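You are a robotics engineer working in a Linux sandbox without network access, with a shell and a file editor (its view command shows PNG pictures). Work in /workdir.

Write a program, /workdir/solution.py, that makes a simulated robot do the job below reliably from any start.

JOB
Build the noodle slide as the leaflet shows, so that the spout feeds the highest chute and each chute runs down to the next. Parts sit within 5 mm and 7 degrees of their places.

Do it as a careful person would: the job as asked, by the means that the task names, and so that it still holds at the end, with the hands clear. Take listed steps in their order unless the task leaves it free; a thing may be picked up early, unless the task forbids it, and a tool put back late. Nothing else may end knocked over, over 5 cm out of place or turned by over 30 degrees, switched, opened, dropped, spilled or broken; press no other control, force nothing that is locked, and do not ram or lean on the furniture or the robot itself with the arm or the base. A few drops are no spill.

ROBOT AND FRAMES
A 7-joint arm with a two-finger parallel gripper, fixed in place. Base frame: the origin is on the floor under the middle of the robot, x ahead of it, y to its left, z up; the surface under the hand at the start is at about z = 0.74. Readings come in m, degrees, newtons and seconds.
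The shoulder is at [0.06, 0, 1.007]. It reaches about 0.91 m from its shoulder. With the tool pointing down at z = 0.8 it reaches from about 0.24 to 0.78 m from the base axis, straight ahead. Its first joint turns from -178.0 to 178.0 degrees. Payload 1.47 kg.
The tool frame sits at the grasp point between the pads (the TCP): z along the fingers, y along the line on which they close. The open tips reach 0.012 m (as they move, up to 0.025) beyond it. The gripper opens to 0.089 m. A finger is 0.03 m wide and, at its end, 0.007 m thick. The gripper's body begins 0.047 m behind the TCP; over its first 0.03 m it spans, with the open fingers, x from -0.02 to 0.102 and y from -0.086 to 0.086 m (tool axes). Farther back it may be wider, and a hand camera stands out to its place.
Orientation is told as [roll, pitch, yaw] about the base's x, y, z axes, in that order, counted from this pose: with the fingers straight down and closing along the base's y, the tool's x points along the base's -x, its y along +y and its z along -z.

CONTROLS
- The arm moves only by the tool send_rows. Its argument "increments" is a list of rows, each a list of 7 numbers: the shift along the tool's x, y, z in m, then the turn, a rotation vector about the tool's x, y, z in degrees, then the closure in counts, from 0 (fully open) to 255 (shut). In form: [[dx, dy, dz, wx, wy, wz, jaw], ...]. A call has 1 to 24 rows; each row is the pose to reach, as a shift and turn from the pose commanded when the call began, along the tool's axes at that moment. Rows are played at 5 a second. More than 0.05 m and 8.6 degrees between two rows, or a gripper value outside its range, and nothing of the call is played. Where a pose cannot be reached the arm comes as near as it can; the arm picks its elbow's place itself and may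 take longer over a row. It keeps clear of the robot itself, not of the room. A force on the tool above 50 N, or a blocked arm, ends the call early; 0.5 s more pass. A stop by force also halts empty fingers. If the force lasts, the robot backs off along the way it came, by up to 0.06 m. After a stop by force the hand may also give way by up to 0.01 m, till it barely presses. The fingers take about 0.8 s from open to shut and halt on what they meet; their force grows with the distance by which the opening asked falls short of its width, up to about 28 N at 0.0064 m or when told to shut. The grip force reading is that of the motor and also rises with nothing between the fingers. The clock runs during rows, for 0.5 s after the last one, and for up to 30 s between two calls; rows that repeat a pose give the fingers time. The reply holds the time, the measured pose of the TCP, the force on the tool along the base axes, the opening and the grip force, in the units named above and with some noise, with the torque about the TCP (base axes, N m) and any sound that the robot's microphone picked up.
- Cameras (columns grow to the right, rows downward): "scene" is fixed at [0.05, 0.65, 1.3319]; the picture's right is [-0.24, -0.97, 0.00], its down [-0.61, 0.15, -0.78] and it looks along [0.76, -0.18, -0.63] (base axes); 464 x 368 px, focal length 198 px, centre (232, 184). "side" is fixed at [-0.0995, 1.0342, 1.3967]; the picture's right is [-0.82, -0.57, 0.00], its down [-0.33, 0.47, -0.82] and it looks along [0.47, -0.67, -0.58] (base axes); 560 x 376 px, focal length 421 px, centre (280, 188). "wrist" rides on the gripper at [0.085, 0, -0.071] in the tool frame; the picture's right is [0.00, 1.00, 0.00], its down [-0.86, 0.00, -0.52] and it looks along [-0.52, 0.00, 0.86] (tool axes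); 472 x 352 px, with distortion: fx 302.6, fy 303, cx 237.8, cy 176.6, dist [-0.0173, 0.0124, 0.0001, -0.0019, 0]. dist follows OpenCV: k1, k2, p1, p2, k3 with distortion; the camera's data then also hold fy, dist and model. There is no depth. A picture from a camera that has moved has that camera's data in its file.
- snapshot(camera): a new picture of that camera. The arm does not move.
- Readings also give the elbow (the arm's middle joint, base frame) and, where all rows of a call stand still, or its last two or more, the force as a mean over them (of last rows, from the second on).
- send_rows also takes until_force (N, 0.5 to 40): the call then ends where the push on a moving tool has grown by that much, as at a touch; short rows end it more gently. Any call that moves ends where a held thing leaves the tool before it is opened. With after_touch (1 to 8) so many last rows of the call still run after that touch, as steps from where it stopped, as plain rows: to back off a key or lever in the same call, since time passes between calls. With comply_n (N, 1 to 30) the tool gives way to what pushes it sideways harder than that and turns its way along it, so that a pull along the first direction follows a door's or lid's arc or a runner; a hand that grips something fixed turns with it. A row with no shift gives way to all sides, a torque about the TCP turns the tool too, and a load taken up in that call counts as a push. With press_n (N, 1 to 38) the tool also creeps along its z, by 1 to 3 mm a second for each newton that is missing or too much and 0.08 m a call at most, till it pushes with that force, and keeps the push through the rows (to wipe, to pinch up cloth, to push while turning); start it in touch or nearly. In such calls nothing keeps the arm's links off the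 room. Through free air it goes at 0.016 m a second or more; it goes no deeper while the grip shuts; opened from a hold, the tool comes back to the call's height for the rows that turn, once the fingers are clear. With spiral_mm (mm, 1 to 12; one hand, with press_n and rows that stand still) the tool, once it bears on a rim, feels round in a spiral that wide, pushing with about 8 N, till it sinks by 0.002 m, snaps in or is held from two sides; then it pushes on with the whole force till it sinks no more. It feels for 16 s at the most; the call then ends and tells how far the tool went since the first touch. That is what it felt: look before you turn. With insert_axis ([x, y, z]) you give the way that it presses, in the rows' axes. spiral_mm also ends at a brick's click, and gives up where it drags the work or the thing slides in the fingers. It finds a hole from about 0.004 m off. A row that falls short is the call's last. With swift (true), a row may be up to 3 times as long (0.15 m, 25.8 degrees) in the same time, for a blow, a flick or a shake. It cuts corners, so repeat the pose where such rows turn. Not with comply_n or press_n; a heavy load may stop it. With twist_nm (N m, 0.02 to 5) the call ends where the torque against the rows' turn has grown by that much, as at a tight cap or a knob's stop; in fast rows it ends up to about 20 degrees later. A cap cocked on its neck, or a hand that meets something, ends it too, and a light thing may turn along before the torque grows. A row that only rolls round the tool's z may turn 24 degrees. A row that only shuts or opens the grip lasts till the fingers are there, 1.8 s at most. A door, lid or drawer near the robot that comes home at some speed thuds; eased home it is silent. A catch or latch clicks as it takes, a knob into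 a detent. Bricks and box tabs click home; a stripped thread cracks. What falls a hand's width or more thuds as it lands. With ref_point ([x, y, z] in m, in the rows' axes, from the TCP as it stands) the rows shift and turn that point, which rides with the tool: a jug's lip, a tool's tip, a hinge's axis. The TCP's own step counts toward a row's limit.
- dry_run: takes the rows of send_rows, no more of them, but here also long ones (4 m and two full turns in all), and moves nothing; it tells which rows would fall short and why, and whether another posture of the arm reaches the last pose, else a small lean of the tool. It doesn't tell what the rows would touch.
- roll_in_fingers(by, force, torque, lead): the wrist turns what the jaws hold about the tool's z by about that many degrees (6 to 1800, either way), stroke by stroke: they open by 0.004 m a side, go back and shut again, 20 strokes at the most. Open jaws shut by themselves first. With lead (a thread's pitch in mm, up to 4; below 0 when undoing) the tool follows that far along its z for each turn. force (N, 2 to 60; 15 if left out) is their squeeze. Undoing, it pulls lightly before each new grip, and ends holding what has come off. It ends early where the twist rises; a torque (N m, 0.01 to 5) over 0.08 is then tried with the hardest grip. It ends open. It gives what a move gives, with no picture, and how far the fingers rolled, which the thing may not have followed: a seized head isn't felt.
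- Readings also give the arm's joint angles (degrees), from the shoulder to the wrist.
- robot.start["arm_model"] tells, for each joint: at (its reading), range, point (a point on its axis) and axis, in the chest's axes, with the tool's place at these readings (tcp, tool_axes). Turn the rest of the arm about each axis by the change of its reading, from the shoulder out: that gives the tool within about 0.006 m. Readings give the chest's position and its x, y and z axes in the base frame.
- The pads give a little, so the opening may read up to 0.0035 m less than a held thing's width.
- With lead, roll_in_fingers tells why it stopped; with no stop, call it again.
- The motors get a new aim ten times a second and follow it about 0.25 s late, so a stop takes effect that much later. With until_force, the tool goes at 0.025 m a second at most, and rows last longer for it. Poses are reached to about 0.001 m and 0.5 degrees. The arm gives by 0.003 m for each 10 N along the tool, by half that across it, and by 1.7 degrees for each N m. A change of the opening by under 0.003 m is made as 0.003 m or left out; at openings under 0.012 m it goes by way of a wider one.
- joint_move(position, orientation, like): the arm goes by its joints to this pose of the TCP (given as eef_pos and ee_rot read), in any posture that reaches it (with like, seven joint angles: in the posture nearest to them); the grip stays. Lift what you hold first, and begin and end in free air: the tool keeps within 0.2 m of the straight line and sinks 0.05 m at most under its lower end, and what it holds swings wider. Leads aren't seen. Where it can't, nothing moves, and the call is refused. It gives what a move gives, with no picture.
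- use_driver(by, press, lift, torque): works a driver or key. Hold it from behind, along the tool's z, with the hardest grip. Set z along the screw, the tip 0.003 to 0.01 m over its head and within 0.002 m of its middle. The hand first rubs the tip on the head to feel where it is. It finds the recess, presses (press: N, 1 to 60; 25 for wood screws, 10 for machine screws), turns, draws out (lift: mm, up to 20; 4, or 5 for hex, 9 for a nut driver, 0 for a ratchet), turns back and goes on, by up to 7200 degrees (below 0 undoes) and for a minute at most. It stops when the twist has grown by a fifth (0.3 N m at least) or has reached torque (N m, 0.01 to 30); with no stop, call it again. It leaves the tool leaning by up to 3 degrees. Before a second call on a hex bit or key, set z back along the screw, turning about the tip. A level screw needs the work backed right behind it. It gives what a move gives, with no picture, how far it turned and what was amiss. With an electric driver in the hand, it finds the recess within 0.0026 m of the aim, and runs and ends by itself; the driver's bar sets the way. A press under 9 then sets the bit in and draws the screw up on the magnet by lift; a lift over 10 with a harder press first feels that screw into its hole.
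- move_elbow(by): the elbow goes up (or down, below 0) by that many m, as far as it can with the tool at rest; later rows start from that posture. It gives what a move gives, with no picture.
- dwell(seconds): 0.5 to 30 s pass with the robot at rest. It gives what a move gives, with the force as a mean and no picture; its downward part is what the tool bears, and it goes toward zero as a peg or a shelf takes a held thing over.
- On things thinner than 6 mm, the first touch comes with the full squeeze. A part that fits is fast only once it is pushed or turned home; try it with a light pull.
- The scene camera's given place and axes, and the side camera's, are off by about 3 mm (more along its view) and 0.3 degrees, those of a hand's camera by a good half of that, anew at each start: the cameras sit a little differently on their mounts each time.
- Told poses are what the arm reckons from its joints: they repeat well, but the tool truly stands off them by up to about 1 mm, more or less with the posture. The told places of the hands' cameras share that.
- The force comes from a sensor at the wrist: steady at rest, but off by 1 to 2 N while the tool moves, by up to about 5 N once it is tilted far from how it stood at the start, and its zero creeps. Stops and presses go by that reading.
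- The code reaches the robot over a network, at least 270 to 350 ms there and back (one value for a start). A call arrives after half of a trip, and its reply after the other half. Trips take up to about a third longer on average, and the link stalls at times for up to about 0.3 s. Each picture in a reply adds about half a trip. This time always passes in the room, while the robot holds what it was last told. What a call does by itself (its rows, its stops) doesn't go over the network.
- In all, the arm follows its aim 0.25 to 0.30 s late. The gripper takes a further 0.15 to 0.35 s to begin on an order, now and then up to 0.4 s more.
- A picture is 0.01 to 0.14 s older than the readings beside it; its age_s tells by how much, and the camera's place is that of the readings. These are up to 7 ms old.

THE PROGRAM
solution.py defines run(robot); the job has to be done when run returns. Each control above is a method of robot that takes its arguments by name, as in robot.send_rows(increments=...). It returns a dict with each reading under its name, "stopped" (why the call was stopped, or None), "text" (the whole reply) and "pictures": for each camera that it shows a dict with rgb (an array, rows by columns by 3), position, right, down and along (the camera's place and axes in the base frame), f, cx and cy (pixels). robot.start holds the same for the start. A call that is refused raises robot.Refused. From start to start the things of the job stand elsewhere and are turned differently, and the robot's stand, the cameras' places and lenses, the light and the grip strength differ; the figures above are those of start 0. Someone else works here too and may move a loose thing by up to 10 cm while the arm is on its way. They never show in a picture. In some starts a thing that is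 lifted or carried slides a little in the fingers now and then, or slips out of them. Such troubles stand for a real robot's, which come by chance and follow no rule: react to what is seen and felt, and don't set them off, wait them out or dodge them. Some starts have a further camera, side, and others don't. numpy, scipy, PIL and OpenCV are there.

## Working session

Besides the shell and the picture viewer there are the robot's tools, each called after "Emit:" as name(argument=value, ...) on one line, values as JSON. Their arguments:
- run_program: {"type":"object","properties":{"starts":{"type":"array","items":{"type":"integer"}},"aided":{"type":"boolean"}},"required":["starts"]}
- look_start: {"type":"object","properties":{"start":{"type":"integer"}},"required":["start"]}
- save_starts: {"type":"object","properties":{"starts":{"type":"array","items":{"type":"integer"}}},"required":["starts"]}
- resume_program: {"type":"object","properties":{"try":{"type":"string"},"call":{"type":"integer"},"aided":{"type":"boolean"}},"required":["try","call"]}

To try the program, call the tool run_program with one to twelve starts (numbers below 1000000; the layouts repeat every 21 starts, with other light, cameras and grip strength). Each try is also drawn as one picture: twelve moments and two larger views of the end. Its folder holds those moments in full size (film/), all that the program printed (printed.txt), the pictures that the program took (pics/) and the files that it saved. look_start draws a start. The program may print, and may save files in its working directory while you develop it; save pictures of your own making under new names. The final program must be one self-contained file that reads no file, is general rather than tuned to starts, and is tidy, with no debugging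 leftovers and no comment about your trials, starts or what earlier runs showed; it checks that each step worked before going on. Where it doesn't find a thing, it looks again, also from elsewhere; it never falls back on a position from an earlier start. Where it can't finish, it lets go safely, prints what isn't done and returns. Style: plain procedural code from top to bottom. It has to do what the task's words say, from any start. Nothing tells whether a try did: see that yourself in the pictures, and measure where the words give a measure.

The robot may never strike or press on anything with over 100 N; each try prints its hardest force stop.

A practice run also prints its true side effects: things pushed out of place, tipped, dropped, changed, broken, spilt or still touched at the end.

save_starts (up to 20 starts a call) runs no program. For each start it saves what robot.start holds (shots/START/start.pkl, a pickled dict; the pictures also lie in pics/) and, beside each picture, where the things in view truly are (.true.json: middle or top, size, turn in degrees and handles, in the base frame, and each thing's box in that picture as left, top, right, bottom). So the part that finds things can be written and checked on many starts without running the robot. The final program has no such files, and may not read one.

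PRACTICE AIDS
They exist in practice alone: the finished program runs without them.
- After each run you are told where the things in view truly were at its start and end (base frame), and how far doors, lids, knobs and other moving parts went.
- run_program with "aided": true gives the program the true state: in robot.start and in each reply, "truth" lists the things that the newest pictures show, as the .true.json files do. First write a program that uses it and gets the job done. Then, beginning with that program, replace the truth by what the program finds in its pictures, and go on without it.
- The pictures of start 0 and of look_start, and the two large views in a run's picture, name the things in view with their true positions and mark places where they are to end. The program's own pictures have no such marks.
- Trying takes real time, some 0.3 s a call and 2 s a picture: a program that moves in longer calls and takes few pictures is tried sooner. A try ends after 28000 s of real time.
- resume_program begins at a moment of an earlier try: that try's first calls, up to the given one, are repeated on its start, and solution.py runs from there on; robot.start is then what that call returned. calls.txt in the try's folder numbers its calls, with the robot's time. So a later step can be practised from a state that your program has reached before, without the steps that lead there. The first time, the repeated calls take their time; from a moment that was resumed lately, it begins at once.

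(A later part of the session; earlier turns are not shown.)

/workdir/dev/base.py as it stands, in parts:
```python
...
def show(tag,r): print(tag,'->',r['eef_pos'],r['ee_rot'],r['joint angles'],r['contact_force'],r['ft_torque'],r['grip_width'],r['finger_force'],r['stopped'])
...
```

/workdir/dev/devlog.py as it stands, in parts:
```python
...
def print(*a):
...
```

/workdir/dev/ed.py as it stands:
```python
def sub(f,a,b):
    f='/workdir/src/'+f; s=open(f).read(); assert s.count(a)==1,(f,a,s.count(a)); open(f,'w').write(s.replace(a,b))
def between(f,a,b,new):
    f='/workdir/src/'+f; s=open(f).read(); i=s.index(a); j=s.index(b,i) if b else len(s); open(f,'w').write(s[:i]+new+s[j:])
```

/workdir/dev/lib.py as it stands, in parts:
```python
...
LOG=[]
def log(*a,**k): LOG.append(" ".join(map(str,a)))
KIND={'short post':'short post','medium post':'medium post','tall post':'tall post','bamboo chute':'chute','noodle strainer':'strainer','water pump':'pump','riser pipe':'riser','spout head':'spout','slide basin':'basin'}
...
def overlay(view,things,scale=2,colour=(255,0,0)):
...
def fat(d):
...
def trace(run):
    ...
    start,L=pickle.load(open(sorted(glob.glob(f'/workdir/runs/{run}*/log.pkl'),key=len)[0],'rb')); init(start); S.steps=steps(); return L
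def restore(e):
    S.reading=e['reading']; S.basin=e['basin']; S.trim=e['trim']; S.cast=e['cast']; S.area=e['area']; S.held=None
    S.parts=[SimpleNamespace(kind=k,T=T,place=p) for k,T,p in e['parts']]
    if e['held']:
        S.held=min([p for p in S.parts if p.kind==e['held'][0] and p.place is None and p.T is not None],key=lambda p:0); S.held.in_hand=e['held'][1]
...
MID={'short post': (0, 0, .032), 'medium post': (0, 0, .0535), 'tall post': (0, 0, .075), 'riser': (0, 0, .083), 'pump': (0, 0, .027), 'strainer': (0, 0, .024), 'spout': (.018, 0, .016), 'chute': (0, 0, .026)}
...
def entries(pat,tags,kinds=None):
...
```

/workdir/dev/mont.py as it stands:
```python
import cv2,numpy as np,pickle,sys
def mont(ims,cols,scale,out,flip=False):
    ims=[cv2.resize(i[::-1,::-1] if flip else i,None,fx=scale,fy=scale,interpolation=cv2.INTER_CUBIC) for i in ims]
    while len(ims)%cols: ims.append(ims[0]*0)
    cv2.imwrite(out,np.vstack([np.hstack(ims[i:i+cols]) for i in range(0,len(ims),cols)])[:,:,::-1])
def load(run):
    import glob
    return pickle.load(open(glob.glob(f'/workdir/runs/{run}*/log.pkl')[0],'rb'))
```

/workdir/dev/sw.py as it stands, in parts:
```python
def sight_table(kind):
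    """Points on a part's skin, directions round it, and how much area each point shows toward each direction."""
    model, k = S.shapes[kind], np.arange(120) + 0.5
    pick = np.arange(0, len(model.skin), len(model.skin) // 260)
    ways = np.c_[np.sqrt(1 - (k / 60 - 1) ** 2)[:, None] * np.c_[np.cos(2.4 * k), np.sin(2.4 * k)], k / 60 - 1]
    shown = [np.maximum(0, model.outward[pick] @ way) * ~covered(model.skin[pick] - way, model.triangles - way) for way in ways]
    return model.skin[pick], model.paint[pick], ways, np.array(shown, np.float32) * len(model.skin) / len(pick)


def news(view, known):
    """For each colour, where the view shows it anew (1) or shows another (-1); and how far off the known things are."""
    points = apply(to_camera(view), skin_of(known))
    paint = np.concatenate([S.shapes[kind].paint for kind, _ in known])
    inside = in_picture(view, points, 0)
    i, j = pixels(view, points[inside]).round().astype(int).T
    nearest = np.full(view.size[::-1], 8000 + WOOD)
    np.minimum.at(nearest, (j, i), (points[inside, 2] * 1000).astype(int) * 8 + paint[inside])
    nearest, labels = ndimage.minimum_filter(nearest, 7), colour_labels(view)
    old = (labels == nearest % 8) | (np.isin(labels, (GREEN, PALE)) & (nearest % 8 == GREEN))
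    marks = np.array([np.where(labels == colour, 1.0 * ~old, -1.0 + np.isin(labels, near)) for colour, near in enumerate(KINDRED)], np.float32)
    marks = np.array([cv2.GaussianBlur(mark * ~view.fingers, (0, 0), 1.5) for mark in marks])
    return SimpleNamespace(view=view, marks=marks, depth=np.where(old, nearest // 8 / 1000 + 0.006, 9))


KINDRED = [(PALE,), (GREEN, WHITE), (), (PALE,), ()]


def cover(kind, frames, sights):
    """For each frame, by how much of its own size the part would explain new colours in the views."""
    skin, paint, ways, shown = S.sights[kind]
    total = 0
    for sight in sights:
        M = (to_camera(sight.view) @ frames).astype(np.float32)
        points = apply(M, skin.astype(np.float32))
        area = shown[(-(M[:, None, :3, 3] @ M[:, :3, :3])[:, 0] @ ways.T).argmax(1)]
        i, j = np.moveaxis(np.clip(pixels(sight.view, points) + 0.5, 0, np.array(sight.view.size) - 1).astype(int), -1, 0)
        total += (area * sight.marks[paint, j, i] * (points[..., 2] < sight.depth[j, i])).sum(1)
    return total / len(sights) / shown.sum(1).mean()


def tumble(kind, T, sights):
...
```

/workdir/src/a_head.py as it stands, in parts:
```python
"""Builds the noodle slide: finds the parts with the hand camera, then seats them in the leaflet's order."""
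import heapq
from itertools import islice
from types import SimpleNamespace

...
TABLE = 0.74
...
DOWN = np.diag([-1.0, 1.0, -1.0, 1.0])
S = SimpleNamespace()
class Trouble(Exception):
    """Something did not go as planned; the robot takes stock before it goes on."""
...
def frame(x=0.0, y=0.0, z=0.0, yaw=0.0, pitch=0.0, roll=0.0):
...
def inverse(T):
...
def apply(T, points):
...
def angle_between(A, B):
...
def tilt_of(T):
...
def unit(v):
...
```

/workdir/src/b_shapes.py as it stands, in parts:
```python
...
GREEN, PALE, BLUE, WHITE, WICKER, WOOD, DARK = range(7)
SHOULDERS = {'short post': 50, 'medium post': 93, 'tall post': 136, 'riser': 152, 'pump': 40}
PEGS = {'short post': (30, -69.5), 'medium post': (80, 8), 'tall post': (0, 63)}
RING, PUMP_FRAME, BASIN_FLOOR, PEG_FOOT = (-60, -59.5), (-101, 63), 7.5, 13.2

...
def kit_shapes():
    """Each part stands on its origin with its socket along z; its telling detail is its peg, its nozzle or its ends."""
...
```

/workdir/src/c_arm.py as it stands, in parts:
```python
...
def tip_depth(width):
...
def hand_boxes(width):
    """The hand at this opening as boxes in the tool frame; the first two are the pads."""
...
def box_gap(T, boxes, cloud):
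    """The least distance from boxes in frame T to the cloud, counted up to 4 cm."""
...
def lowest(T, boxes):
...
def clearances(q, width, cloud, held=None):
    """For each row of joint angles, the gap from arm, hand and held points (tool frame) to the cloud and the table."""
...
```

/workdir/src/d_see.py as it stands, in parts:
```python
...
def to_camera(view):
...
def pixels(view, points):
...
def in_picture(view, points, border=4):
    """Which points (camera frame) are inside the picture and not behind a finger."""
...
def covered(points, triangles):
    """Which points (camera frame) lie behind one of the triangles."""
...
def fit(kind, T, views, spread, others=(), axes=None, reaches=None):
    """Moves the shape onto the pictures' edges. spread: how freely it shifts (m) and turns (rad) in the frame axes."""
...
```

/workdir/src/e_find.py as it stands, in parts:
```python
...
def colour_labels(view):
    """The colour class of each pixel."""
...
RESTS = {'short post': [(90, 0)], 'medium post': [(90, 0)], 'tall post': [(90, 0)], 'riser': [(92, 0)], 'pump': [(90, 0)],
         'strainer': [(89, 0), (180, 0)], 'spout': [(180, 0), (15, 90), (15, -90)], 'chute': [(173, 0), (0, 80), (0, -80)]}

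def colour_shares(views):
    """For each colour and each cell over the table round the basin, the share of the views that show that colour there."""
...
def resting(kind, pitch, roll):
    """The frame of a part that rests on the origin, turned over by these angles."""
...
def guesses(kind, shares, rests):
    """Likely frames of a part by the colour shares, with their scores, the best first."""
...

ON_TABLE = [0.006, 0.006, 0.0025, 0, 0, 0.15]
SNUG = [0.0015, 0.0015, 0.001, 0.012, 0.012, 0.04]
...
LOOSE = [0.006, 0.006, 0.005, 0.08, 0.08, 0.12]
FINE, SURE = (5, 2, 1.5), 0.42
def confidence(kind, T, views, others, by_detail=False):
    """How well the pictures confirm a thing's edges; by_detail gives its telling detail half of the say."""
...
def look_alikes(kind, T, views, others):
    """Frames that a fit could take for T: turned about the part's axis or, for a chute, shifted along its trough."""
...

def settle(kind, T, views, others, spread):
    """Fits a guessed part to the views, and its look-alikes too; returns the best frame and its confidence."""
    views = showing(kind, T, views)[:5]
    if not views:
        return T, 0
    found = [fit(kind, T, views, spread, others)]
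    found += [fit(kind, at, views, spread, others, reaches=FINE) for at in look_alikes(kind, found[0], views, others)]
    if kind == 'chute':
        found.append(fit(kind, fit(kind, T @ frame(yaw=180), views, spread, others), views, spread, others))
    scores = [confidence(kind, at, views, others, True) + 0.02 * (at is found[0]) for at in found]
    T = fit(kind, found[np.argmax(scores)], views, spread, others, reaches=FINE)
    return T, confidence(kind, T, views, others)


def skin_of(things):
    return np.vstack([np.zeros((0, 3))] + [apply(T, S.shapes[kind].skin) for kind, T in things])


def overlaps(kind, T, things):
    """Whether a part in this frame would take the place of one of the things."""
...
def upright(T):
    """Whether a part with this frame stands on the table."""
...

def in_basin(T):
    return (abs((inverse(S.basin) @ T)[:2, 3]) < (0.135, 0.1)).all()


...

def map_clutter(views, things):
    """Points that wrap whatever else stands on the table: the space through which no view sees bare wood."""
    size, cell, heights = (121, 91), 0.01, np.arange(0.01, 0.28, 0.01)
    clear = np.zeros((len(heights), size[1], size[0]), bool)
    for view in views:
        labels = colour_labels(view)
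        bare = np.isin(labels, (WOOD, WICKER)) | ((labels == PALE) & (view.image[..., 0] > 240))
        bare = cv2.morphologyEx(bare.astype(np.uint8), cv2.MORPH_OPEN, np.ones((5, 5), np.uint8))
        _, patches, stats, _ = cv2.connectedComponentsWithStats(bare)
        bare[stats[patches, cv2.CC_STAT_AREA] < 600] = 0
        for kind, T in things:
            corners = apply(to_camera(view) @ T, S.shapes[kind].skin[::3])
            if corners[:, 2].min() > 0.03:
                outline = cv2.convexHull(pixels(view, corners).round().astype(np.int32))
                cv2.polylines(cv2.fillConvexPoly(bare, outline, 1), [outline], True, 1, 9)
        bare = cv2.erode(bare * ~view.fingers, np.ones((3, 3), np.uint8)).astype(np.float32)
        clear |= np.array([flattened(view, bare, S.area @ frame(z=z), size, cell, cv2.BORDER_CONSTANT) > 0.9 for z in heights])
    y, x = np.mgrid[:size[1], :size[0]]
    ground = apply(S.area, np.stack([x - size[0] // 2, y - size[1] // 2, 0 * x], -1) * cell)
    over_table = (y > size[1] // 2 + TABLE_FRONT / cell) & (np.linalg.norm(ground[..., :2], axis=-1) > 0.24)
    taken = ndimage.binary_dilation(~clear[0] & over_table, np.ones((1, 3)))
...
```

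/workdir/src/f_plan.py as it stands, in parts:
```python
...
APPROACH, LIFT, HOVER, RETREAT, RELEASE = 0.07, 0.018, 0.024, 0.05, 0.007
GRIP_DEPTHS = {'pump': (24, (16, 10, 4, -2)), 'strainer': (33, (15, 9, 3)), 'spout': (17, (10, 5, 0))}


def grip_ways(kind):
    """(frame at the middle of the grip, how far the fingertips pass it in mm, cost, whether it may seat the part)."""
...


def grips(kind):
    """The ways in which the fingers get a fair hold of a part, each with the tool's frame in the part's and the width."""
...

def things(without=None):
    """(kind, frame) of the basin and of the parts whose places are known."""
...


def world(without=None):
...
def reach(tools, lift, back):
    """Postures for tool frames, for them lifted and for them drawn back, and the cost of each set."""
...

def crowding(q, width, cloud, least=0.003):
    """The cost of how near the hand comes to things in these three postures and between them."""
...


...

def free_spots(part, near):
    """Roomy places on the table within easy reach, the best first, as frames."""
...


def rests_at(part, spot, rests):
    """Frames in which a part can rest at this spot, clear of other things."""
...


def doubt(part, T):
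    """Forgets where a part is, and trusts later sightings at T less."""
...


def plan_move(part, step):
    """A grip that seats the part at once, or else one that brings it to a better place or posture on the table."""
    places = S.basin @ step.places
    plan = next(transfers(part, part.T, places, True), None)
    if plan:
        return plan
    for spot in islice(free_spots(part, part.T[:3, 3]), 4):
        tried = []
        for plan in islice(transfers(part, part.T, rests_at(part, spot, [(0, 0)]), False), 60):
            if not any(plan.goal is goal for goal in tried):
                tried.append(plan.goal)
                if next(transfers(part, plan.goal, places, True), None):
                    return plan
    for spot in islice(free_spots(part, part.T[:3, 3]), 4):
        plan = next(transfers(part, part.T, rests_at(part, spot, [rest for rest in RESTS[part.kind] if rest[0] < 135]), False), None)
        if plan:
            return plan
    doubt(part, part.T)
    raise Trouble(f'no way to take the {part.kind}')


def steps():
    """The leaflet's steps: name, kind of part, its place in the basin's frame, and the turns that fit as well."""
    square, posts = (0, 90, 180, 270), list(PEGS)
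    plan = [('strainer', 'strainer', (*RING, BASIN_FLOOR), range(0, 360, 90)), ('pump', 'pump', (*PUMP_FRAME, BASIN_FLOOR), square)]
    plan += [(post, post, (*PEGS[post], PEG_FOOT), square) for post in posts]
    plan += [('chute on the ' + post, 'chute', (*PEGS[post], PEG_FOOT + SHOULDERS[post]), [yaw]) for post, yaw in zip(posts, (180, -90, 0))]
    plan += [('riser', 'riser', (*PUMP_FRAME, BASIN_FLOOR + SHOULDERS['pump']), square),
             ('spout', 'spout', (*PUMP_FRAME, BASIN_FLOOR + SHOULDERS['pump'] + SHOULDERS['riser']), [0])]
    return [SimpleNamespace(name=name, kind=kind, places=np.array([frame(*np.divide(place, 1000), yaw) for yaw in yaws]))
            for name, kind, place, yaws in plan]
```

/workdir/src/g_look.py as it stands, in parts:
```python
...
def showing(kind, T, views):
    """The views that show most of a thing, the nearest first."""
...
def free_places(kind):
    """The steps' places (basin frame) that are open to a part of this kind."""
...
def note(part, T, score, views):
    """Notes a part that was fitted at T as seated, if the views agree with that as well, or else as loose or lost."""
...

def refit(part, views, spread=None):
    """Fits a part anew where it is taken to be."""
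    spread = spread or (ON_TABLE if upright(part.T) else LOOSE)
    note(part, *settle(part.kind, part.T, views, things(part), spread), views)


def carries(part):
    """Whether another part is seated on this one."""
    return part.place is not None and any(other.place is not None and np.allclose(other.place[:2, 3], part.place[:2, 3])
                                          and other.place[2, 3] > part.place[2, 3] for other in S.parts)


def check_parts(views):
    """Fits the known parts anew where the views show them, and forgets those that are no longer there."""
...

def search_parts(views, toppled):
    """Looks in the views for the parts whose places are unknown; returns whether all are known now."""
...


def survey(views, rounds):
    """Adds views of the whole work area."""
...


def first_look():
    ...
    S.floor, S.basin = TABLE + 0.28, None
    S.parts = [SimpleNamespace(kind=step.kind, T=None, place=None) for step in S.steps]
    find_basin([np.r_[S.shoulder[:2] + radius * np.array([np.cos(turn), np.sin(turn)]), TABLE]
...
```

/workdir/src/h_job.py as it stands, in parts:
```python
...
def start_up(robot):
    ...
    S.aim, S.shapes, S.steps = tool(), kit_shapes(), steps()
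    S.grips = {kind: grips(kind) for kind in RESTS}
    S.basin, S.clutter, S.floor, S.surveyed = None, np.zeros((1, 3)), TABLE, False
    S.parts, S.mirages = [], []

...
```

```bash
cd /workdir/dev; cp -r ../src ../dev/src_022; cat > e1.py <<'E'
from ed import *
sub('e_find.py',"'spout': [(180, 0), (15, 90), (15, -90)], 'chute': [(173, 0), (0, 80), (0, -80)]}","'spout': [(15, 92), (15, -92), (180, 0)], 'chute': [(0, 85), (0, -85), (173, 0), (28, 0)]}")
sub('e_find.py',"ON_TABLE = [0.006,",'''def sight_table(kind):
    """Points on a part's skin with their colours, directions round it, and the area that each point shows toward each."""
    model, k = S.shapes[kind], np.arange(120) + 0.5
    pick = np.arange(0, len(model.skin), len(model.skin) // 260)
    ways = np.c_[np.sqrt(1 - (k / 60 - 1) ** 2)[:, None] * np.c_[np.cos(2.4 * k), np.sin(2.4 * k)], k / 60 - 1]
    areas = [np.maximum(0, model.outward[pick] @ way) * ~covered(model.skin[pick] - way, model.triangles - way) for way in ways]
    return model.skin[pick], model.paint[pick], ways, np.array(areas)


def mark_news(view, known):
    """Notes in a view where it shows each colour anew (1) or shows another (-1), and how deep the known things leave it open."""
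    points, paint = apply(to_camera(view), skin_of(known)), np.concatenate([S.shapes[kind].paint for kind, _ in known])
    inside = in_picture(view, points, 0)
    nearest = np.full(view.size[::-1], 8000 + WOOD)
    np.minimum.at(nearest, tuple(pixels(view, points[inside]).round().astype(int).T[::-1]), (points[inside, 2] * 1000).astype(int) * 8 + paint[inside])
    (depth, expected), labels = np.divmod(ndimage.minimum_filter(nearest, 7), 8), colour_labels(view)
    old = (labels == expected) | ((labels == PALE) & (expected == GREEN))
    kindred = [(PALE,), (GREEN, WHITE), (), (PALE,), ()]
    marks = [np.where(labels == colour, 1.0 * ~old, np.isin(labels, near) - 1.0) * ~view.fingers for colour, near in enumerate(kindred)]
    view.news, view.open = ndimage.gaussian_filter(marks, (0, 1.5, 1.5)), np.where(old, depth / 1000 + 0.006, 9)


def cover(kind, frames, views):
    """For each frame, how much new colour in the views the part would explain, and how much of it would show."""
    skin, paint, ways, areas = S.sights[kind]
    explained, shown = 0, 1e-9
    for view in views:
        M = to_camera(view) @ frames
        points = apply(M, skin)
        i, j = np.moveaxis(np.clip(pixels(view, points) + 0.5, 0, np.array(view.size) - 1).astype(int), -1, 0)
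        area = areas[((M[:, None, :3, 3] @ M[:, :3, :3])[:, 0] @ ways.T).argmin(1)] * (points[..., 2] < view.open[j, i])
        explained, shown = explained + (area * view.news[paint, j, i]).sum(1), shown + area.sum(1)
    return explained, shown


def tumble(kind, T, views):
    """The frame near T, turned any way, in which the part best explains new colours in the views; and how well."""
    rng, skin = np.random.default_rng(0), S.sights[kind][0]
    middle, turn, swarm = frame(*skin.mean(0)), 0.007 / np.sqrt(skin.var(0).sum() - skin.var(0)), T[None]
    for size in (1, 1, 0.6, 0.4, 0.3, 0.2, 0.13, 0.08):
        moves = np.tile(np.eye(4), (300, 1, 1))
        moves[:, :3, 3] = size * rng.normal(0, 0.008, (300, 3))
        moves[:, :3, :3] = Rotation.from_rotvec(size * rng.normal(0, turn, (300, 3))).as_matrix()
        swarm = np.vstack([swarm, swarm[rng.integers(len(swarm), size=300)] @ middle @ moves @ inverse(middle)])
        swarm[:, 2, 3] += np.maximum(0, TABLE - apply(swarm, skin)[..., 2].min(1))
        swarm = swarm[np.argsort(-cover(kind, swarm, views)[0])[:12]]
    return swarm[0], np.divide(*cover(kind, swarm, views))[0]


ON_TABLE = [0.006,''')
between('e_find.py',"def settle(","def skin_of",'''def flips(kind, T):
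    """Frames in which a part turned over fills much the same space as in T."""
    if kind == 'chute':
        rim = frame(z=0.042, pitch=7)
        return [T @ rim @ frame(yaw=180) @ inverse(rim)]
    middle = frame(z={'strainer': 48, 'spout': 32, **SHOULDERS}[kind] / 2000)
    turns = [(0, 180), (0, 90), (0, -90), (90, 0), (-90, 0)][:5 if kind == 'pump' else 1]
    return [T @ middle @ frame(pitch=pitch, roll=roll) @ inverse(middle) for pitch, roll in turns]


def settle(kind, T, views, others, spread):
    """Fits a guessed part to the views, and its look-alikes too; returns the best frame and its confidence."""
    views = showing(kind, T, views)[:5]
    if not views:
        return T, 0
    found = [fit(kind, T, views, spread, others)]
    if spread is LOOSE and len(views) > 1:
        found += [fit(kind, at, views, spread, others) for at in flips(kind, found[0])]
    found += [fit(kind, alike, views, spread, others, reaches=FINE) for at in found[:2] for alike in look_alikes(kind, at, views, others)]
    if kind == 'chute':
        found.append(fit(kind, fit(kind, T @ frame(yaw=180), views, spread, others), views, spread, others))
    scores = [confidence(kind, at, views, others, True) + 0.02 * (at is found[0]) for at in found]
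    T = fit(kind, found[np.argmax(scores)], views, spread, others, reaches=FINE)
    return T, confidence(kind, T, views, others)


''')
between('e_find.py',"def in_basin(","def map_clutter",'''def standing_options(kind, count, shares, views):
    """(colour score, frame, edge score) of places where a part may stand on the table."""
    known = things()[2:]
    fresh = (guess for guess in guesses(kind, shares, [(0, 0)]) if not overlaps(kind, guess[1], known))
    return [(colour, *settle(kind, T, views, known, ON_TABLE)) for colour, T in islice(fresh, 4 * count)]


def fallen_options(kind, count, shares, views):
    """(colour score, frame, edge score) of ways in which a part may have come to rest anywhere, or on one of its seats."""
    known, tumbled, options = things(), [], []
    fresh = (guess for guess in guesses(kind, shares, [(0, 0)] + RESTS[kind]) if not overlaps(kind, guess[1], known[2:]))
    seats = [(0.4, S.basin @ places[0] @ frame(z=0.006)) for places in free_places(kind)]
    for colour, T in seats + list(islice(fresh, 8 + 6 * count)):
        if near := showing(kind, T, views)[:6]:
            T, match = tumble(kind, T, near)
            tumbled.append((colour / 2 + match / 3, T))
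    tried = []
    for colour, T in sorted(tumbled, key=lambda option: -option[0]):
        if len(tried) < 3 + 3 * count and not any(np.linalg.norm((at - T)[:3, 3]) < 0.01 and angle_between(at, T) < 30 for at in tried):
            tried.append(T)
            options.append((colour, *settle(kind, T, views, known, LOOSE)))
    return options


def locate(kinds, views, fallen):
    """Finds parts of these kinds in the views, apart from the known ones; fallen ones may lie any way."""
    shares, options = colour_shares(views), []
    for view in views if fallen else ():
        mark_news(view, things())
    for kind in dict.fromkeys(kinds):
        for colour, T, edges in (fallen_options if fallen else standing_options)(kind, kinds.count(kind), shares, views):
            edges -= 0.08 * sum(other == kind and np.linalg.norm((at - T)[:3, 3]) < 0.02 for other, at in S.mirages)
            log('option', kind, '%.2f %.2f' % (colour, edges), T=T, quiet=True)
            if edges > max(SURE, 0.56 - 0.5 * colour) and apply(T, S.shapes[kind].skin)[:, 2].min() > TABLE - 0.006:
                options.append((edges + 0.5 * colour + 0.03 * (tilt_of(T) < 4), kind, T))
    found, wanted = [], list(kinds)
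    for score, kind, T in sorted(options, key=lambda option: -option[0]):
        if kind in wanted and not overlaps(kind, T, things()[2:] + found):
            found.append((kind, T))
            wanted.remove(kind)
    return found


''')
between('g_look.py',"def search_parts(","def survey(",'''def search_parts(views, fallen):
    """Looks in the views for the parts whose places are unknown; returns whether all are known now."""
    lost = [part for part in S.parts if part.T is None]
    for kind, T in locate([part.kind for part in lost], views, fallen) if lost else ():
        part = next(part for part in lost if part.kind == kind and part.T is None)
        note(part, T, confidence(kind, T, showing(kind, T, views)[:5], things()), views)
    return all(part.T is not None for part in S.parts)


''')
sub('h_job.py',"    S.grips = {kind: grips(kind) for kind in RESTS}\n","    S.grips, S.sights = ({kind: table(kind) for kind in RESTS} for table in (grips, sight_table))\n")
E
python e1.py; cat > u5.py <<'E'
from lib import *
S.shapes=kit_shapes(); S.sights={k:sight_table(k) for k in RESTS}; S.mirages=[]
ims=[]
for run in sys.argv[1:]:
  parts=None
  for e in entries('021_start%s/'%run,('drop',)):
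    views=[fat(v) for v in e['views']]; t0=time.time(); LOG.clear()
    if parts is None: parts=S.parts
    else:
        for p,q,o in zip(parts,S.parts,old):
            if q.T is None and o is not None: p.T=None
            elif q.T is not None and (o is None or not np.allclose(o,q.T)): p.T=q.T
    old=[q.T for q in S.parts]; S.parts=parts
    before=[p.T for p in parts]
    check_parts(views[:5]); lost=[p for p in parts if p.T is None]; search_parts(views[:5],True)
    t1=time.time()-t0; out=[]
    def er(p):
        if p.T is None: return 'LOST'
        m=apply(p.T,np.array(MID[p.kind])); c=[t for t in e['truth'] if KIND.get(t['name'])==p.kind]
        if not c: return 'notruth'
        t=min(c,key=lambda t:np.linalg.norm(m-t['centre'])); d=np.linalg.norm(m-t['centre'])*1e3; dt=tilt_of(p.T)-t['tilt']
        return ('ok%d'%t['tilt'] if d<4 and abs(dt)<6 else 'BAD %d t%d/%d'%(d,tilt_of(p.T),t['tilt']))
    a=[er(p) for p in lost]
    for p in lost:
        if p.T is not None: refit(p,views,LOOSE)
    search_parts(views,True)
    print(e['id'][4:],[(p.kind[:6],x,er(p)) if x!=er(p) else (p.kind[:6],x) for p,x in zip(lost,a)],'%.0fs'%t1,flush=True)
    if any(er(p)[0]!='o' for p in lost): pickle.dump((e,[(p.kind,None if p in lost else p.T,p.place) for p in parts]),open('/tmp/bad_%s.pkl'%e['id'][4:],'wb'))
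E
sed -i 's/^def restore(e):/def restore(e):\n    S.clutter=e["clutter"] if e.get("clutter") is not None else getattr(S,"clutter",np.zeros((1,3)))/' lib.py
sed -i 's/if p in lost else/if any(p is q for q in lost) else/' u5.py
export OMP_NUM_THREADS=1; (timeout 570 python u5.py 23 26 27 > /tmp/a.txt 2>&1 &  timeout 570 python u5.py 29 34 35 > /tmp/b.txt 2>&1; wait); cat /tmp/a.txt /tmp/b.txt | sed "s/, /,/g; s/'//g" | paste -sd' '
```

```text
23@213 [(chute,ok0)] 16s 23@298 [(tall p,ok90)] 11s 23@384 [(pump,LOST)] 14s 23@459 [(strain,LOST,ok90),(pump,LOST)] 14s 23@534 [(pump,LOST),(medium,ok90),(tall p,ok90)] 28s 23@608 [(pump,LOST),(tall p,ok90),(riser,ok92)] 20s 23@686 [(pump,BAD 11 t130/0,LOST),(chute,ok74)] 27s 23@764 [(strain,BAD 5 t75/90),(pump,LOST),(chute,ok173)] 25s 23@842 [(pump,LOST,BAD 11 t165/0),(spout,ok0)] 27s 23@916 [(short ,ok91)] 15s 26@207 [(tall p,ok0)] 13s 26@280 [(spout,ok0)] 17s 26@361 [(chute,ok0)] 26s 26@437 [(tall p,ok79),(chute,ok9),(chute,ok6)] 43s 26@571 [(strain,ok0)] 16s 26@651 [(short ,ok91)] 20s 26@736 [(pump,BAD 8 t171/89,ok89)] 19s 26@805 [(medium,ok90)] 21s 26@881 [(riser,ok79)] 19s 26@953 [(chute,ok85)] 26s 27@211 [(strain,ok90)] 10s 27@290 [(chute,ok53)] 16s 27@368 [(strain,BAD 0 t111/68),(tall p,ok90)] 16s 29@218 [(short ,BAD 322 t120/91)] 14s 29@299 [(strain,ok0),(short ,ok91)] 23s 29@378 [(short ,ok91),(medium,ok89)] 28s 29@459 [(chute,ok85)] 20s 29@542 [(tall p,ok76)] 19s 29@618 [(spout,ok0)] 18s 29@701 [(pump,ok90),(short ,ok91),(medium,ok116),(spout,BAD 17 t114/0,ok0)] 45s 29@784 [(tall p,ok78),(riser,ok89)] 27s 29@847 [(chute,ok0)] 23s 29@925 [(chute,ok2)] 23s 34@200 [(tall p,ok90)] 9s 34@278 [(chute,ok66)] 20s 34@352 [(spout,ok180)] 16s 34@434 [(short ,ok91)] 14s 34@514 [(chute,ok168)] 19s 34@592 [(medium,ok0)] 20s 34@666 [(riser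,ok92)] 17s 34@744 [(chute,ok0),(chute,ok85)] 29s 34@821 [(pump,BAD 16 t178/2)] 14s 34@887 [(strain,ok0)] 13s 35@201 [(spout,ok0)] 13s 35@274 [(tall p,ok90),(spout,ok0)] 21s 35@355 [(chute,ok85)] 20s 35@438 [(chute,ok0)] 17s 35@516 [(pump,LOST)] 12s
```

```bash
cd /workdir/dev; cat > e2.py <<'E'
from ed import *
between('e_find.py',"    if spread is LOOSE and len(views) > 1:","    if kind == 'chute':\n        found.append","""    found += [fit(kind, at, views, spread, others, reaches=FINE) for at in look_alikes(kind, found[0], views, others)]
""")
sub('e_find.py',"def skin_of(things):",'''def settle_fallen(kind, T, views, others):
    """Fits a part that may lie any way up to views with their news marked; returns the best frame and its confidence."""
    views = showing(kind, T, views)[:5]
    if not views:
        return T, 0
    turned = np.array([T] + [tumble(kind, at, views)[0] for at in flips(kind, T)])
    explained = cover(kind, turned, views)[0]
    found = [settle(kind, at, views, others, LOOSE) for at in turned[explained >= min(explained[0], 0.92 * explained.max())]]
    explained, shown = cover(kind, np.array([at for at, _ in found]), views)
    scores = [confidence(kind, at, views, others, True) - 50 * max(0, TABLE - 0.003 - bottom(kind, at)) for at, _ in found]
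    return found[np.argmax(scores + 1.5 * explained / shown.max())]


def bottom(kind, T):
    return apply(T, S.shapes[kind].skin)[:, 2].min()


def skin_of(things):''')
sub('e_find.py',"*settle(kind, T, views, known, LOOSE)))","*settle_fallen(kind, T, views, known)))")
sub('e_find.py',"apply(T, S.shapes[kind].skin)[:, 2].min() > TABLE - 0.006","bottom(kind, T) > TABLE - 0.006")
between('g_look.py',"def refit(","def carries(",'''def refit(part, views, spread=None):
    """Fits a part anew where it is taken to be."""
    if spread or upright(part.T) or part.place is not None:
        return note(part, *settle(part.kind, part.T, views, things(part), spread or (ON_TABLE if upright(part.T) else LOOSE)), views)
    for view in showing(part.kind, part.T, views)[:5]:
        mark_news(view, things(part))
    note(part, *settle_fallen(part.kind, part.T, views, things(part)), views)


''')
E
python e2.py; sed -i 's/refit(p,views,LOOSE)/refit(p,views)/' u5.py; cat > u6.py <<'E'
from lib import *
ims=[]
for e in entries('021_',('drop',),('strainer',)):
    c=np.array(e['more']['target']['centre'])
    for d in e['views'][-3:]:
        v=fat(d); p=pixels(v,apply(to_camera(v),c)).astype(int)
        ims.append(np.pad(v.rgb,((50,50),(50,50),(0,0)))[np.clip(p[1],0,350):,np.clip(p[0],0,470):][:100,:100].copy())
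mont(ims,6,2.2,'../v/a.png')
E
python u6.py; export OMP_NUM_THREADS=1; (python u5.py 23 26 27 > /tmp/a.txt 2>&1 &  python u5.py 29 34 35 > /tmp/b.txt 2>&1 &) ; sleep 1
```

```text
(no output)
```

View /workdir/v/a.png

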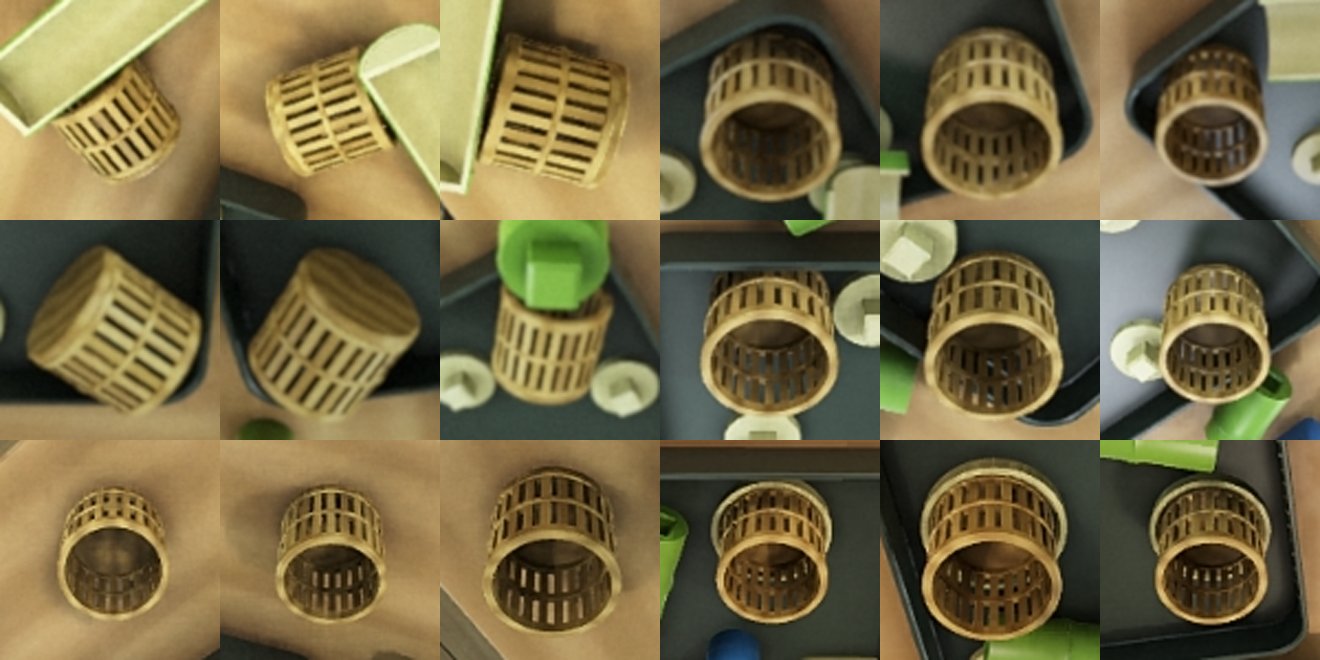

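```bash
cd /workdir/dev; cat > e3.py <<'E'
from ed import *
between('f_plan.py',"def grip_ways(","def things(",'''def standing_ways(kind):
    """(frame at the middle of a grip, how far the fingertips pass it in mm, cost, whether it may seat the part)."""
    pitches, square = (0, -10, 10, -20, 20, -30, 30, -40, 40, -50, 50, -65, 65), (0, 90, 180, 270)
    if kind == 'chute':
        return [(RIM @ frame(x / 1000, roll=roll) @ frame(yaw=yaw, pitch=pitch), depth + 20 * abs(np.sin(np.radians(roll))),
                 abs(x) / 40 + (pitch / 25) ** 2 + abs(roll) / 10 + (14 - depth) / 6, abs(roll) <= 15)
                for x in (0, -20, 20, -40, 40, -58, 58) for yaw in (0, 180) for pitch in pitches
                for roll in (0, -15, 15, -30, 30, -45, 45) for depth in (14, 6)]
    height, depths = GRIP_DEPTHS.get(kind) or (SHOULDERS[kind] - 15, (16, 8, 1, -3))
    ways = [(frame(z=height / 1000, yaw=yaw, pitch=pitch), depth, (pitch / 25) ** 2 + (depths[0] - depth) / 6, True)
            for yaw in (square if kind == 'pump' else FACES) for pitch in pitches for depth in depths]
    if kind in ('pump', 'riser'):
        ways += [(frame(z=(SHOULDERS[kind] + 7) / 1000, yaw=yaw, pitch=pitch), depth, (pitch / 25) ** 2 + (26 - depth) / 5, True)
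                 for yaw in square for pitch in pitches[:9] for depth in (5, 2.5, 0, -2)]
    return ways


def fallen_ways(kind):
    """More ways, as above, for a part that lies or leans: from its side or its foot, and on a chute's end wall or collar."""
    slants = [sign * pitch for sign in (1, -1) for pitch in (30, 37, 45, 53, 60, 75, 90, 105, 120, 127, 135, 143, 150, 170)]
    if kind == 'chute':
        ways = [(RIM @ frame(x, roll=roll) @ frame(yaw=yaw, pitch=pitch), depth, 3 + abs(x) / 0.04 + (pitch / 30) ** 2, False)
                for x in (0, -0.035, 0.035, -0.058, 0.058) for yaw in (0, 180) for pitch in (0, -20, 20, -40, 40)
                for roll in (-90, 90, 180) for depth in (12, 5)]
        ways += [(RIM @ frame(-0.0727, 0, -0.012, yaw, pitch) @ frame(0.015 * np.sign(pitch) * -1), 0, 4, False)
                 for yaw in (90, 270) for pitch in (-53, -45, -37, 37, 45, 53)]
        return ways + [(frame(z=z, yaw=yaw, pitch=pitch), depth, 3, False)
                       for z in (0.002, 0.007) for yaw in FACES for pitch in slants if abs(pitch) > 110 for depth in (4, -2)]
    length = {'strainer': 48, 'spout': 32, **SHOULDERS}[kind]
    return [(frame(z=height / 1000, yaw=yaw, pitch=pitch), depth, 1 + abs(height - length / 2) / 40 + (10 - depth) / 4, False)
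            for height in np.linspace(13, length - 13, max(2, length // 30)) for yaw in ((0, 90, 180, 270) if kind == 'pump' else FACES)
            for pitch in slants for depth in (10, 4, -1)]


@cache
def grips(kind, fallen):
    """The ways in which the fingers get a fair hold of a part, each with the tool's frame in the part's and the width."""
    model, found = S.shapes[kind], []
    points = np.vstack([model.skin, model.edge[model.crease]])
    for middle, depth, cost, seats in standing_ways(kind) + (fallen_ways(kind) if fallen else []):
        x, y, z = apply(inverse(middle @ DOWN), points).T
        tip = depth / 1000
        inner, outer = (y[(abs(x) < 0.015 + more / 2) & (z < tip + more) & (z > tip - 0.047)] for more in (-0.004, 0.001))
        nozzle = kind == 'spout' and (abs(y) > 0.014)[(abs(x) < 0.017) & (z < tip + 0.002) & (points[:, 0] > 0.017)].any()
        if len(inner) > 8 and np.ptp(outer) < min(0.07, np.ptp(inner) + 0.0015) and not nozzle:
            at = middle @ DOWN @ frame(0, (outer.max() + outer.min()) / 2, tip - tip_depth(np.ptp(outer)))
            if box_gap(at, hand_boxes(np.ptp(outer) + 0.004)[2:], model.skin) > 0.003:
                end_on = np.exp(-(np.linalg.norm(unit((at @ S.mount - middle)[:3, 3])[:2]) / 0.35) ** 2) * (kind in (*PEGS, 'riser'))
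                found.append(SimpleNamespace(at=at, width=np.ptp(outer), opening=np.ptp(outer) + (0.022 if seats and not fallen else 0.012),
                                             cost=cost + 40 * middle[2, 3] * end_on, seats=seats))
    return found


''')
sub('f_plan.py',"GRIP_DEPTHS =","FACES = np.arange(11.25, 360, 22.5)\nGRIP_DEPTHS =")
between('f_plan.py',"def crowding(","def free_spots(",'''def squeeze(gap):
    return 6 * np.maximum(0, 1 - gap / 0.018) ** 2


def crowding(q, width, cloud, least=0.003):
    """The cost of how near the hand comes to things in these three postures and between them."""
    gap = 0.04
    for found in clearances(np.array([q[0], q[1], q[2], (q[0] + q[2]) / 2]), width, cloud):
        gap = min(gap, found)
        if gap < least:
            return np.inf
    return squeeze(gap)


def grip_costs(ways, frames, back):
    """For each frame of a part and each grip: the arm's postures, their cost, and that of the fingers' nearness to the table."""
    tools = np.reshape(frames, (-1, 1, 4, 4)) @ np.array([grip.at for grip in ways])
    gap = lowest(tools, np.array([hand_boxes(grip.width) for grip in ways])) - TABLE
    q, cost = np.zeros((*gap.shape, 3, 7)), np.full(gap.shape, np.inf)
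    found, cost[gap > 0.001] = reach(tools[gap > 0.001], HOVER, back)
    q[gap > 0.001] = found.transpose(1, 0, 2)
    return q, cost, squeeze(gap + 0.006)


def cheapest_chain(cost, ways, standing, seats, toll):
    """The price and the (frame, grip) pairs of the best chain of moves from frame 0 to one of the seats that follow it."""
    own, first = np.array([grip.cost for grip in ways]), 1 + seats
    seated = np.where([grip.seats for grip in ways], cost[1:first].min(0), np.inf)
    value = np.full(len(cost), np.inf)
    for _ in range(4):
        onward = (cost[first:] + value[first:, None]).min(0, initial=np.inf) + toll
        totals = cost + own + np.minimum(onward, np.where(standing[:, None], seated, np.inf))
        value = totals.min(1)
    at, pairs = 0, []
    while np.isfinite(value[0]) and not 0 < at < first:
        g = totals[at].argmin()
        to = 1 + cost[1:first, g].argmin() if standing[at] and seated[g] <= onward[g] else first + (cost[first:, g] + value[first:]).argmin()
        pairs, at = pairs + [(at, g), (to, g)], to
    return value[0], pairs


''')
between('f_plan.py',"def rests_at(","def doubt(",'''def rests_at(part, T, spot, rests):
    """Frames in which a part, now at T, can rest at this spot clear of other things; a lying round part keeps its top side."""
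    cloud, skin = world(part), S.shapes[part.kind].skin[::4]
    side = {'chute': 360, 'spout': 360, 'pump': 90}.get(part.kind, 22.5)
    roll = frame(yaw=side * round((180 - np.degrees(np.arctan2(T[2, 1], T[2, 0]))) / side))
    frames = [spot @ frame(yaw=yaw) @ resting(part.kind, *rest) @ roll for rest in rests for yaw in range(0, 360, 30)]
    return [T for T in frames if cloud.query(apply(T, skin), distance_upper_bound=0.03)[0].min() > 0.018]


''')
between('f_plan.py',"def plan_move(","def steps(",'''def plan_move(part, step):
    """The first move of the cheapest chain that seats a part: at once, or after it was set down elsewhere or otherwise."""
    cloud, fallen, toll = world(part), tilt_of(part.T) > 8, 5 + 3 * part.moves
    ways, seats = grips(part.kind, fallen), len(step.places)
    frames = [part.T, *S.basin @ step.places]
    q, cost, near = map(np.concatenate, zip(grip_costs(ways, frames[:1], APPROACH), grip_costs(ways, frames[1:], RETREAT)))
    for failed in S.failures:
        tools = part.T @ np.array([grip.at for grip in ways])
        cost[0] += 4 * np.exp(-(np.linalg.norm((tools - failed)[:, :3, 3], axis=1) / 0.02) ** 2 - (angle_between(tools, failed) / 25) ** 2)
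    checked, spots = set(), islice(free_spots(part, part.T[:3, 3]), 3)
    while len(checked) < 4000:
        usable = np.flatnonzero(np.isfinite(cost + near).any(0))
        price, pairs = cheapest_chain((cost + near)[:, usable], [ways[g] for g in usable], tilt_of(np.array(frames)) <= 8, seats, toll)
        pairs = [(f, usable[g]) for f, g in pairs]
        for f, g in set(pairs) - checked:
            near[f, g] = crowding(q[f, g], ways[g].width + RELEASE if 0 < f <= seats else ways[g].opening, cloud)
        if not checked.issuperset(pairs):
            checked.update(pairs)
            continue
        good_enough = price < toll + 2 or (pairs and len(frames) > 1 + seats)
        if good_enough or not np.isfinite(cost[0] + near[0]).any() or (spot := next(spots, None)) is None:
            break
        more = rests_at(part, part.T, spot, [(0, 0)] + RESTS[part.kind][:3] * int(fallen))
        frames += more
        q, cost, near = map(np.concatenate, zip((q, cost, near), grip_costs(ways, more, APPROACH)))
    log('plan', len(ways), len(frames), len(checked), len(pairs) // 2, quiet=True)
    if not pairs or not checked.issuperset(pairs):
        doubt(part, part.T)
        raise Trouble(f'no way to take the {part.kind}')
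    to, g = pairs[1]
    return SimpleNamespace(grip=ways[g], goal=frames[to], q=q[0, g, 2], price=price, seating=to <= seats)


''')
sub('a_head.py',"import heapq\n","import heapq\nfrom functools import cache\n")
sub('b_shapes.py',"RING, PUMP_FRAME,","RIM = frame(z=0.042, pitch=7)\nRING, PUMP_FRAME,")
sub('e_find.py',"        rim = frame(z=0.042, pitch=7)\n        return [T @ rim @ frame(yaw=180) @ inverse(rim)]","        return [T @ RIM @ frame(yaw=180) @ inverse(RIM)]")
sub('h_job.py',"    S.grips, S.sights = ({kind: table(kind) for kind in RESTS} for table in (grips, sight_table))\n","    S.sights = {kind: sight_table(kind) for kind in RESTS}\n")
sub('h_job.py',"S.parts, S.mirages = [], []","S.parts, S.mirages, S.failures = [], [], []")
sub('g_look.py',"T=None, place=None)","T=None, place=None, moves=0)")
E
sleep 420; cat /tmp/a.txt /tmp/b.txt | sed "s/, /,/g; s/'//g" | grep -c .; cat /tmp/a.txt /tmp/b.txt | sed "s/, /,/g; s/'//g" | grep "BAD\|LOST\|Err"; pgrep -f u5.py
```

```text
40
23@459 [(strain,LOST,ok90)] 11s
23@764 [(strain,BAD 14 t96/90),(chute,ok173)] 25s
26@207 [(tall p,ok0,BAD 13 t179/0)] 15s
26@571 [(strain,BAD 1 t176/0)] 22s
29@218 [(short ,BAD 322 t120/91)] 13s
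29@378 [(medium,LOST)] 16s
29@459 [(medium,LOST),(chute,ok85)] 35s
29@542 [(medium,LOST,BAD 503 t99/89),(tall p,ok76)] 34s
29@701 [(pump,ok90),(short ,ok91),(spout,BAD 6 t154/0,ok0)] 46s
5910
5911
```

```bash
cd /workdir/dev; python e3.py; cat > u7.py <<'E'
from lib import *
S.shapes=kit_shapes(); S.sights={k:sight_table(k) for k in RESTS}; S.mirages=[]
OPT=[]
def log(*a,T=None,**k):
    if a[0]=='option': OPT.append((a,T))
ims=[]
for name in sys.argv[1:]:
    trace('021_start'+name[:2]); e,parts=pickle.load(open('/tmp/bad_%s.pkl'%name,'rb')); restore(e)
    S.parts=[SimpleNamespace(kind=k,T=T,place=p) for k,T,p in parts]; views=[fat(v) for v in e['views']][:5]; OPT.clear()
    kinds=[p.kind for p in S.parts if p.T is None]; found=locate(kinds,views,True)
    for a,T in OPT:
        m=apply(T,np.array(MID[a[1]])); c=[t for t in e['truth'] if KIND.get(t['name'])==a[1]]; t=min(c,key=lambda t:np.linalg.norm(m-t['centre']))
        print(name,*a[1:],((m-t['centre'])*1e3).round(),'t%d/%d'%(tilt_of(T),t['tilt']))
    c=np.array(t['centre']); pal=np.array([[0,200,0],[220,255,150],[0,0,255],[255,255,255],[255,0,255],[200,140,60],[0,0,0]],np.uint8)
    for v in views[:3]:
        p=pixels(v,apply(to_camera(v),c)).astype(int)
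        for im in (overlay(v,found,1),pal[colour_labels(v)]):
            ims.append(np.pad(im,((70,70),(70,70),(0,0)))[np.clip(p[1],0,350):,np.clip(p[0],0,470):][:140,:140].copy())
mont(ims,6,1.6,'../v/a.png')
E
OMP_NUM_THREADS=1 python u7.py 29@218 29@378 23@459
```

```text
Traceback (most recent call last):
  File "/workdir/dev/u7.py", line 14, in <module>
    c=np.array(t['centre']); pal=np.array([[0,200,0],[220,255,150],[0,0,255],[255,255,255],[255,0,255],[200,140,60],[0,0,0]],np.uint8)
               ^
NameError: name 't' is not defined
```

View /workdir/v/a.png

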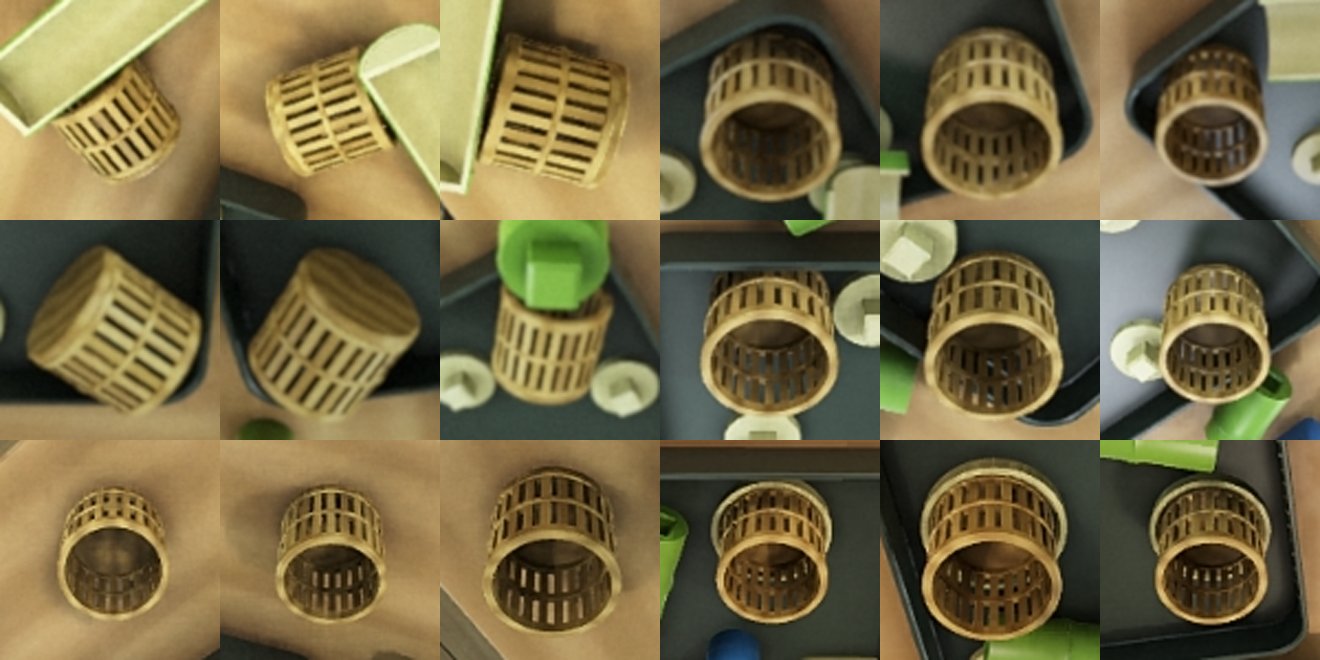

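```bash
cd /workdir/dev; sed -i 's/^ims=\[\]/import lib; lib.log=log; ims=[]/' u7.py; ls /tmp/bad_*; OMP_NUM_THREADS=1 python u7.py 29@218 29@378 && echo fine
```

```text
/tmp/bad_23@384.pkl
/tmp/bad_23@459.pkl
/tmp/bad_23@534.pkl
/tmp/bad_23@608.pkl
/tmp/bad_23@686.pkl
/tmp/bad_23@764.pkl
/tmp/bad_23@842.pkl
/tmp/bad_26@207.pkl
/tmp/bad_26@571.pkl
/tmp/bad_27@368.pkl
/tmp/bad_29@218.pkl
/tmp/bad_29@378.pkl
/tmp/bad_29@459.pkl
/tmp/bad_29@542.pkl
/tmp/bad_34@821.pkl
/tmp/bad_35@516.pkl
29@218 short post 0.60 0.61 [-1. -0. -0.] t91/91
29@218 short post 0.56 0.61 [-1. -0. -0.] t91/91
29@218 short post 0.37 0.61 [-0. -0. -0.] t91/91
29@218 short post 0.37 0.52 [  6. -13.   0.] t87/91
29@218 short post 0.14 0.90 [ -43. -320.    6.] t120/91
29@218 short post 0.14 0.00 [ 182. -362.   22.] t65/91
29@378 medium post 0.34 0.54 [14.  3. -0.] t90/89
29@378 medium post 0.20 0.00 [-77. 514. -15.] t89/89
29@378 medium post 0.19 0.35 [ 7. -5. -9.] t67/89
29@378 medium post 0.17 0.00 [-67. 496.   4.] t82/89
29@378 medium post 0.17 0.00 [-73. 523.   9.] t47/89
29@378 medium post 0.16 0.43 [14.  1. -4.] t99/89
fine
```

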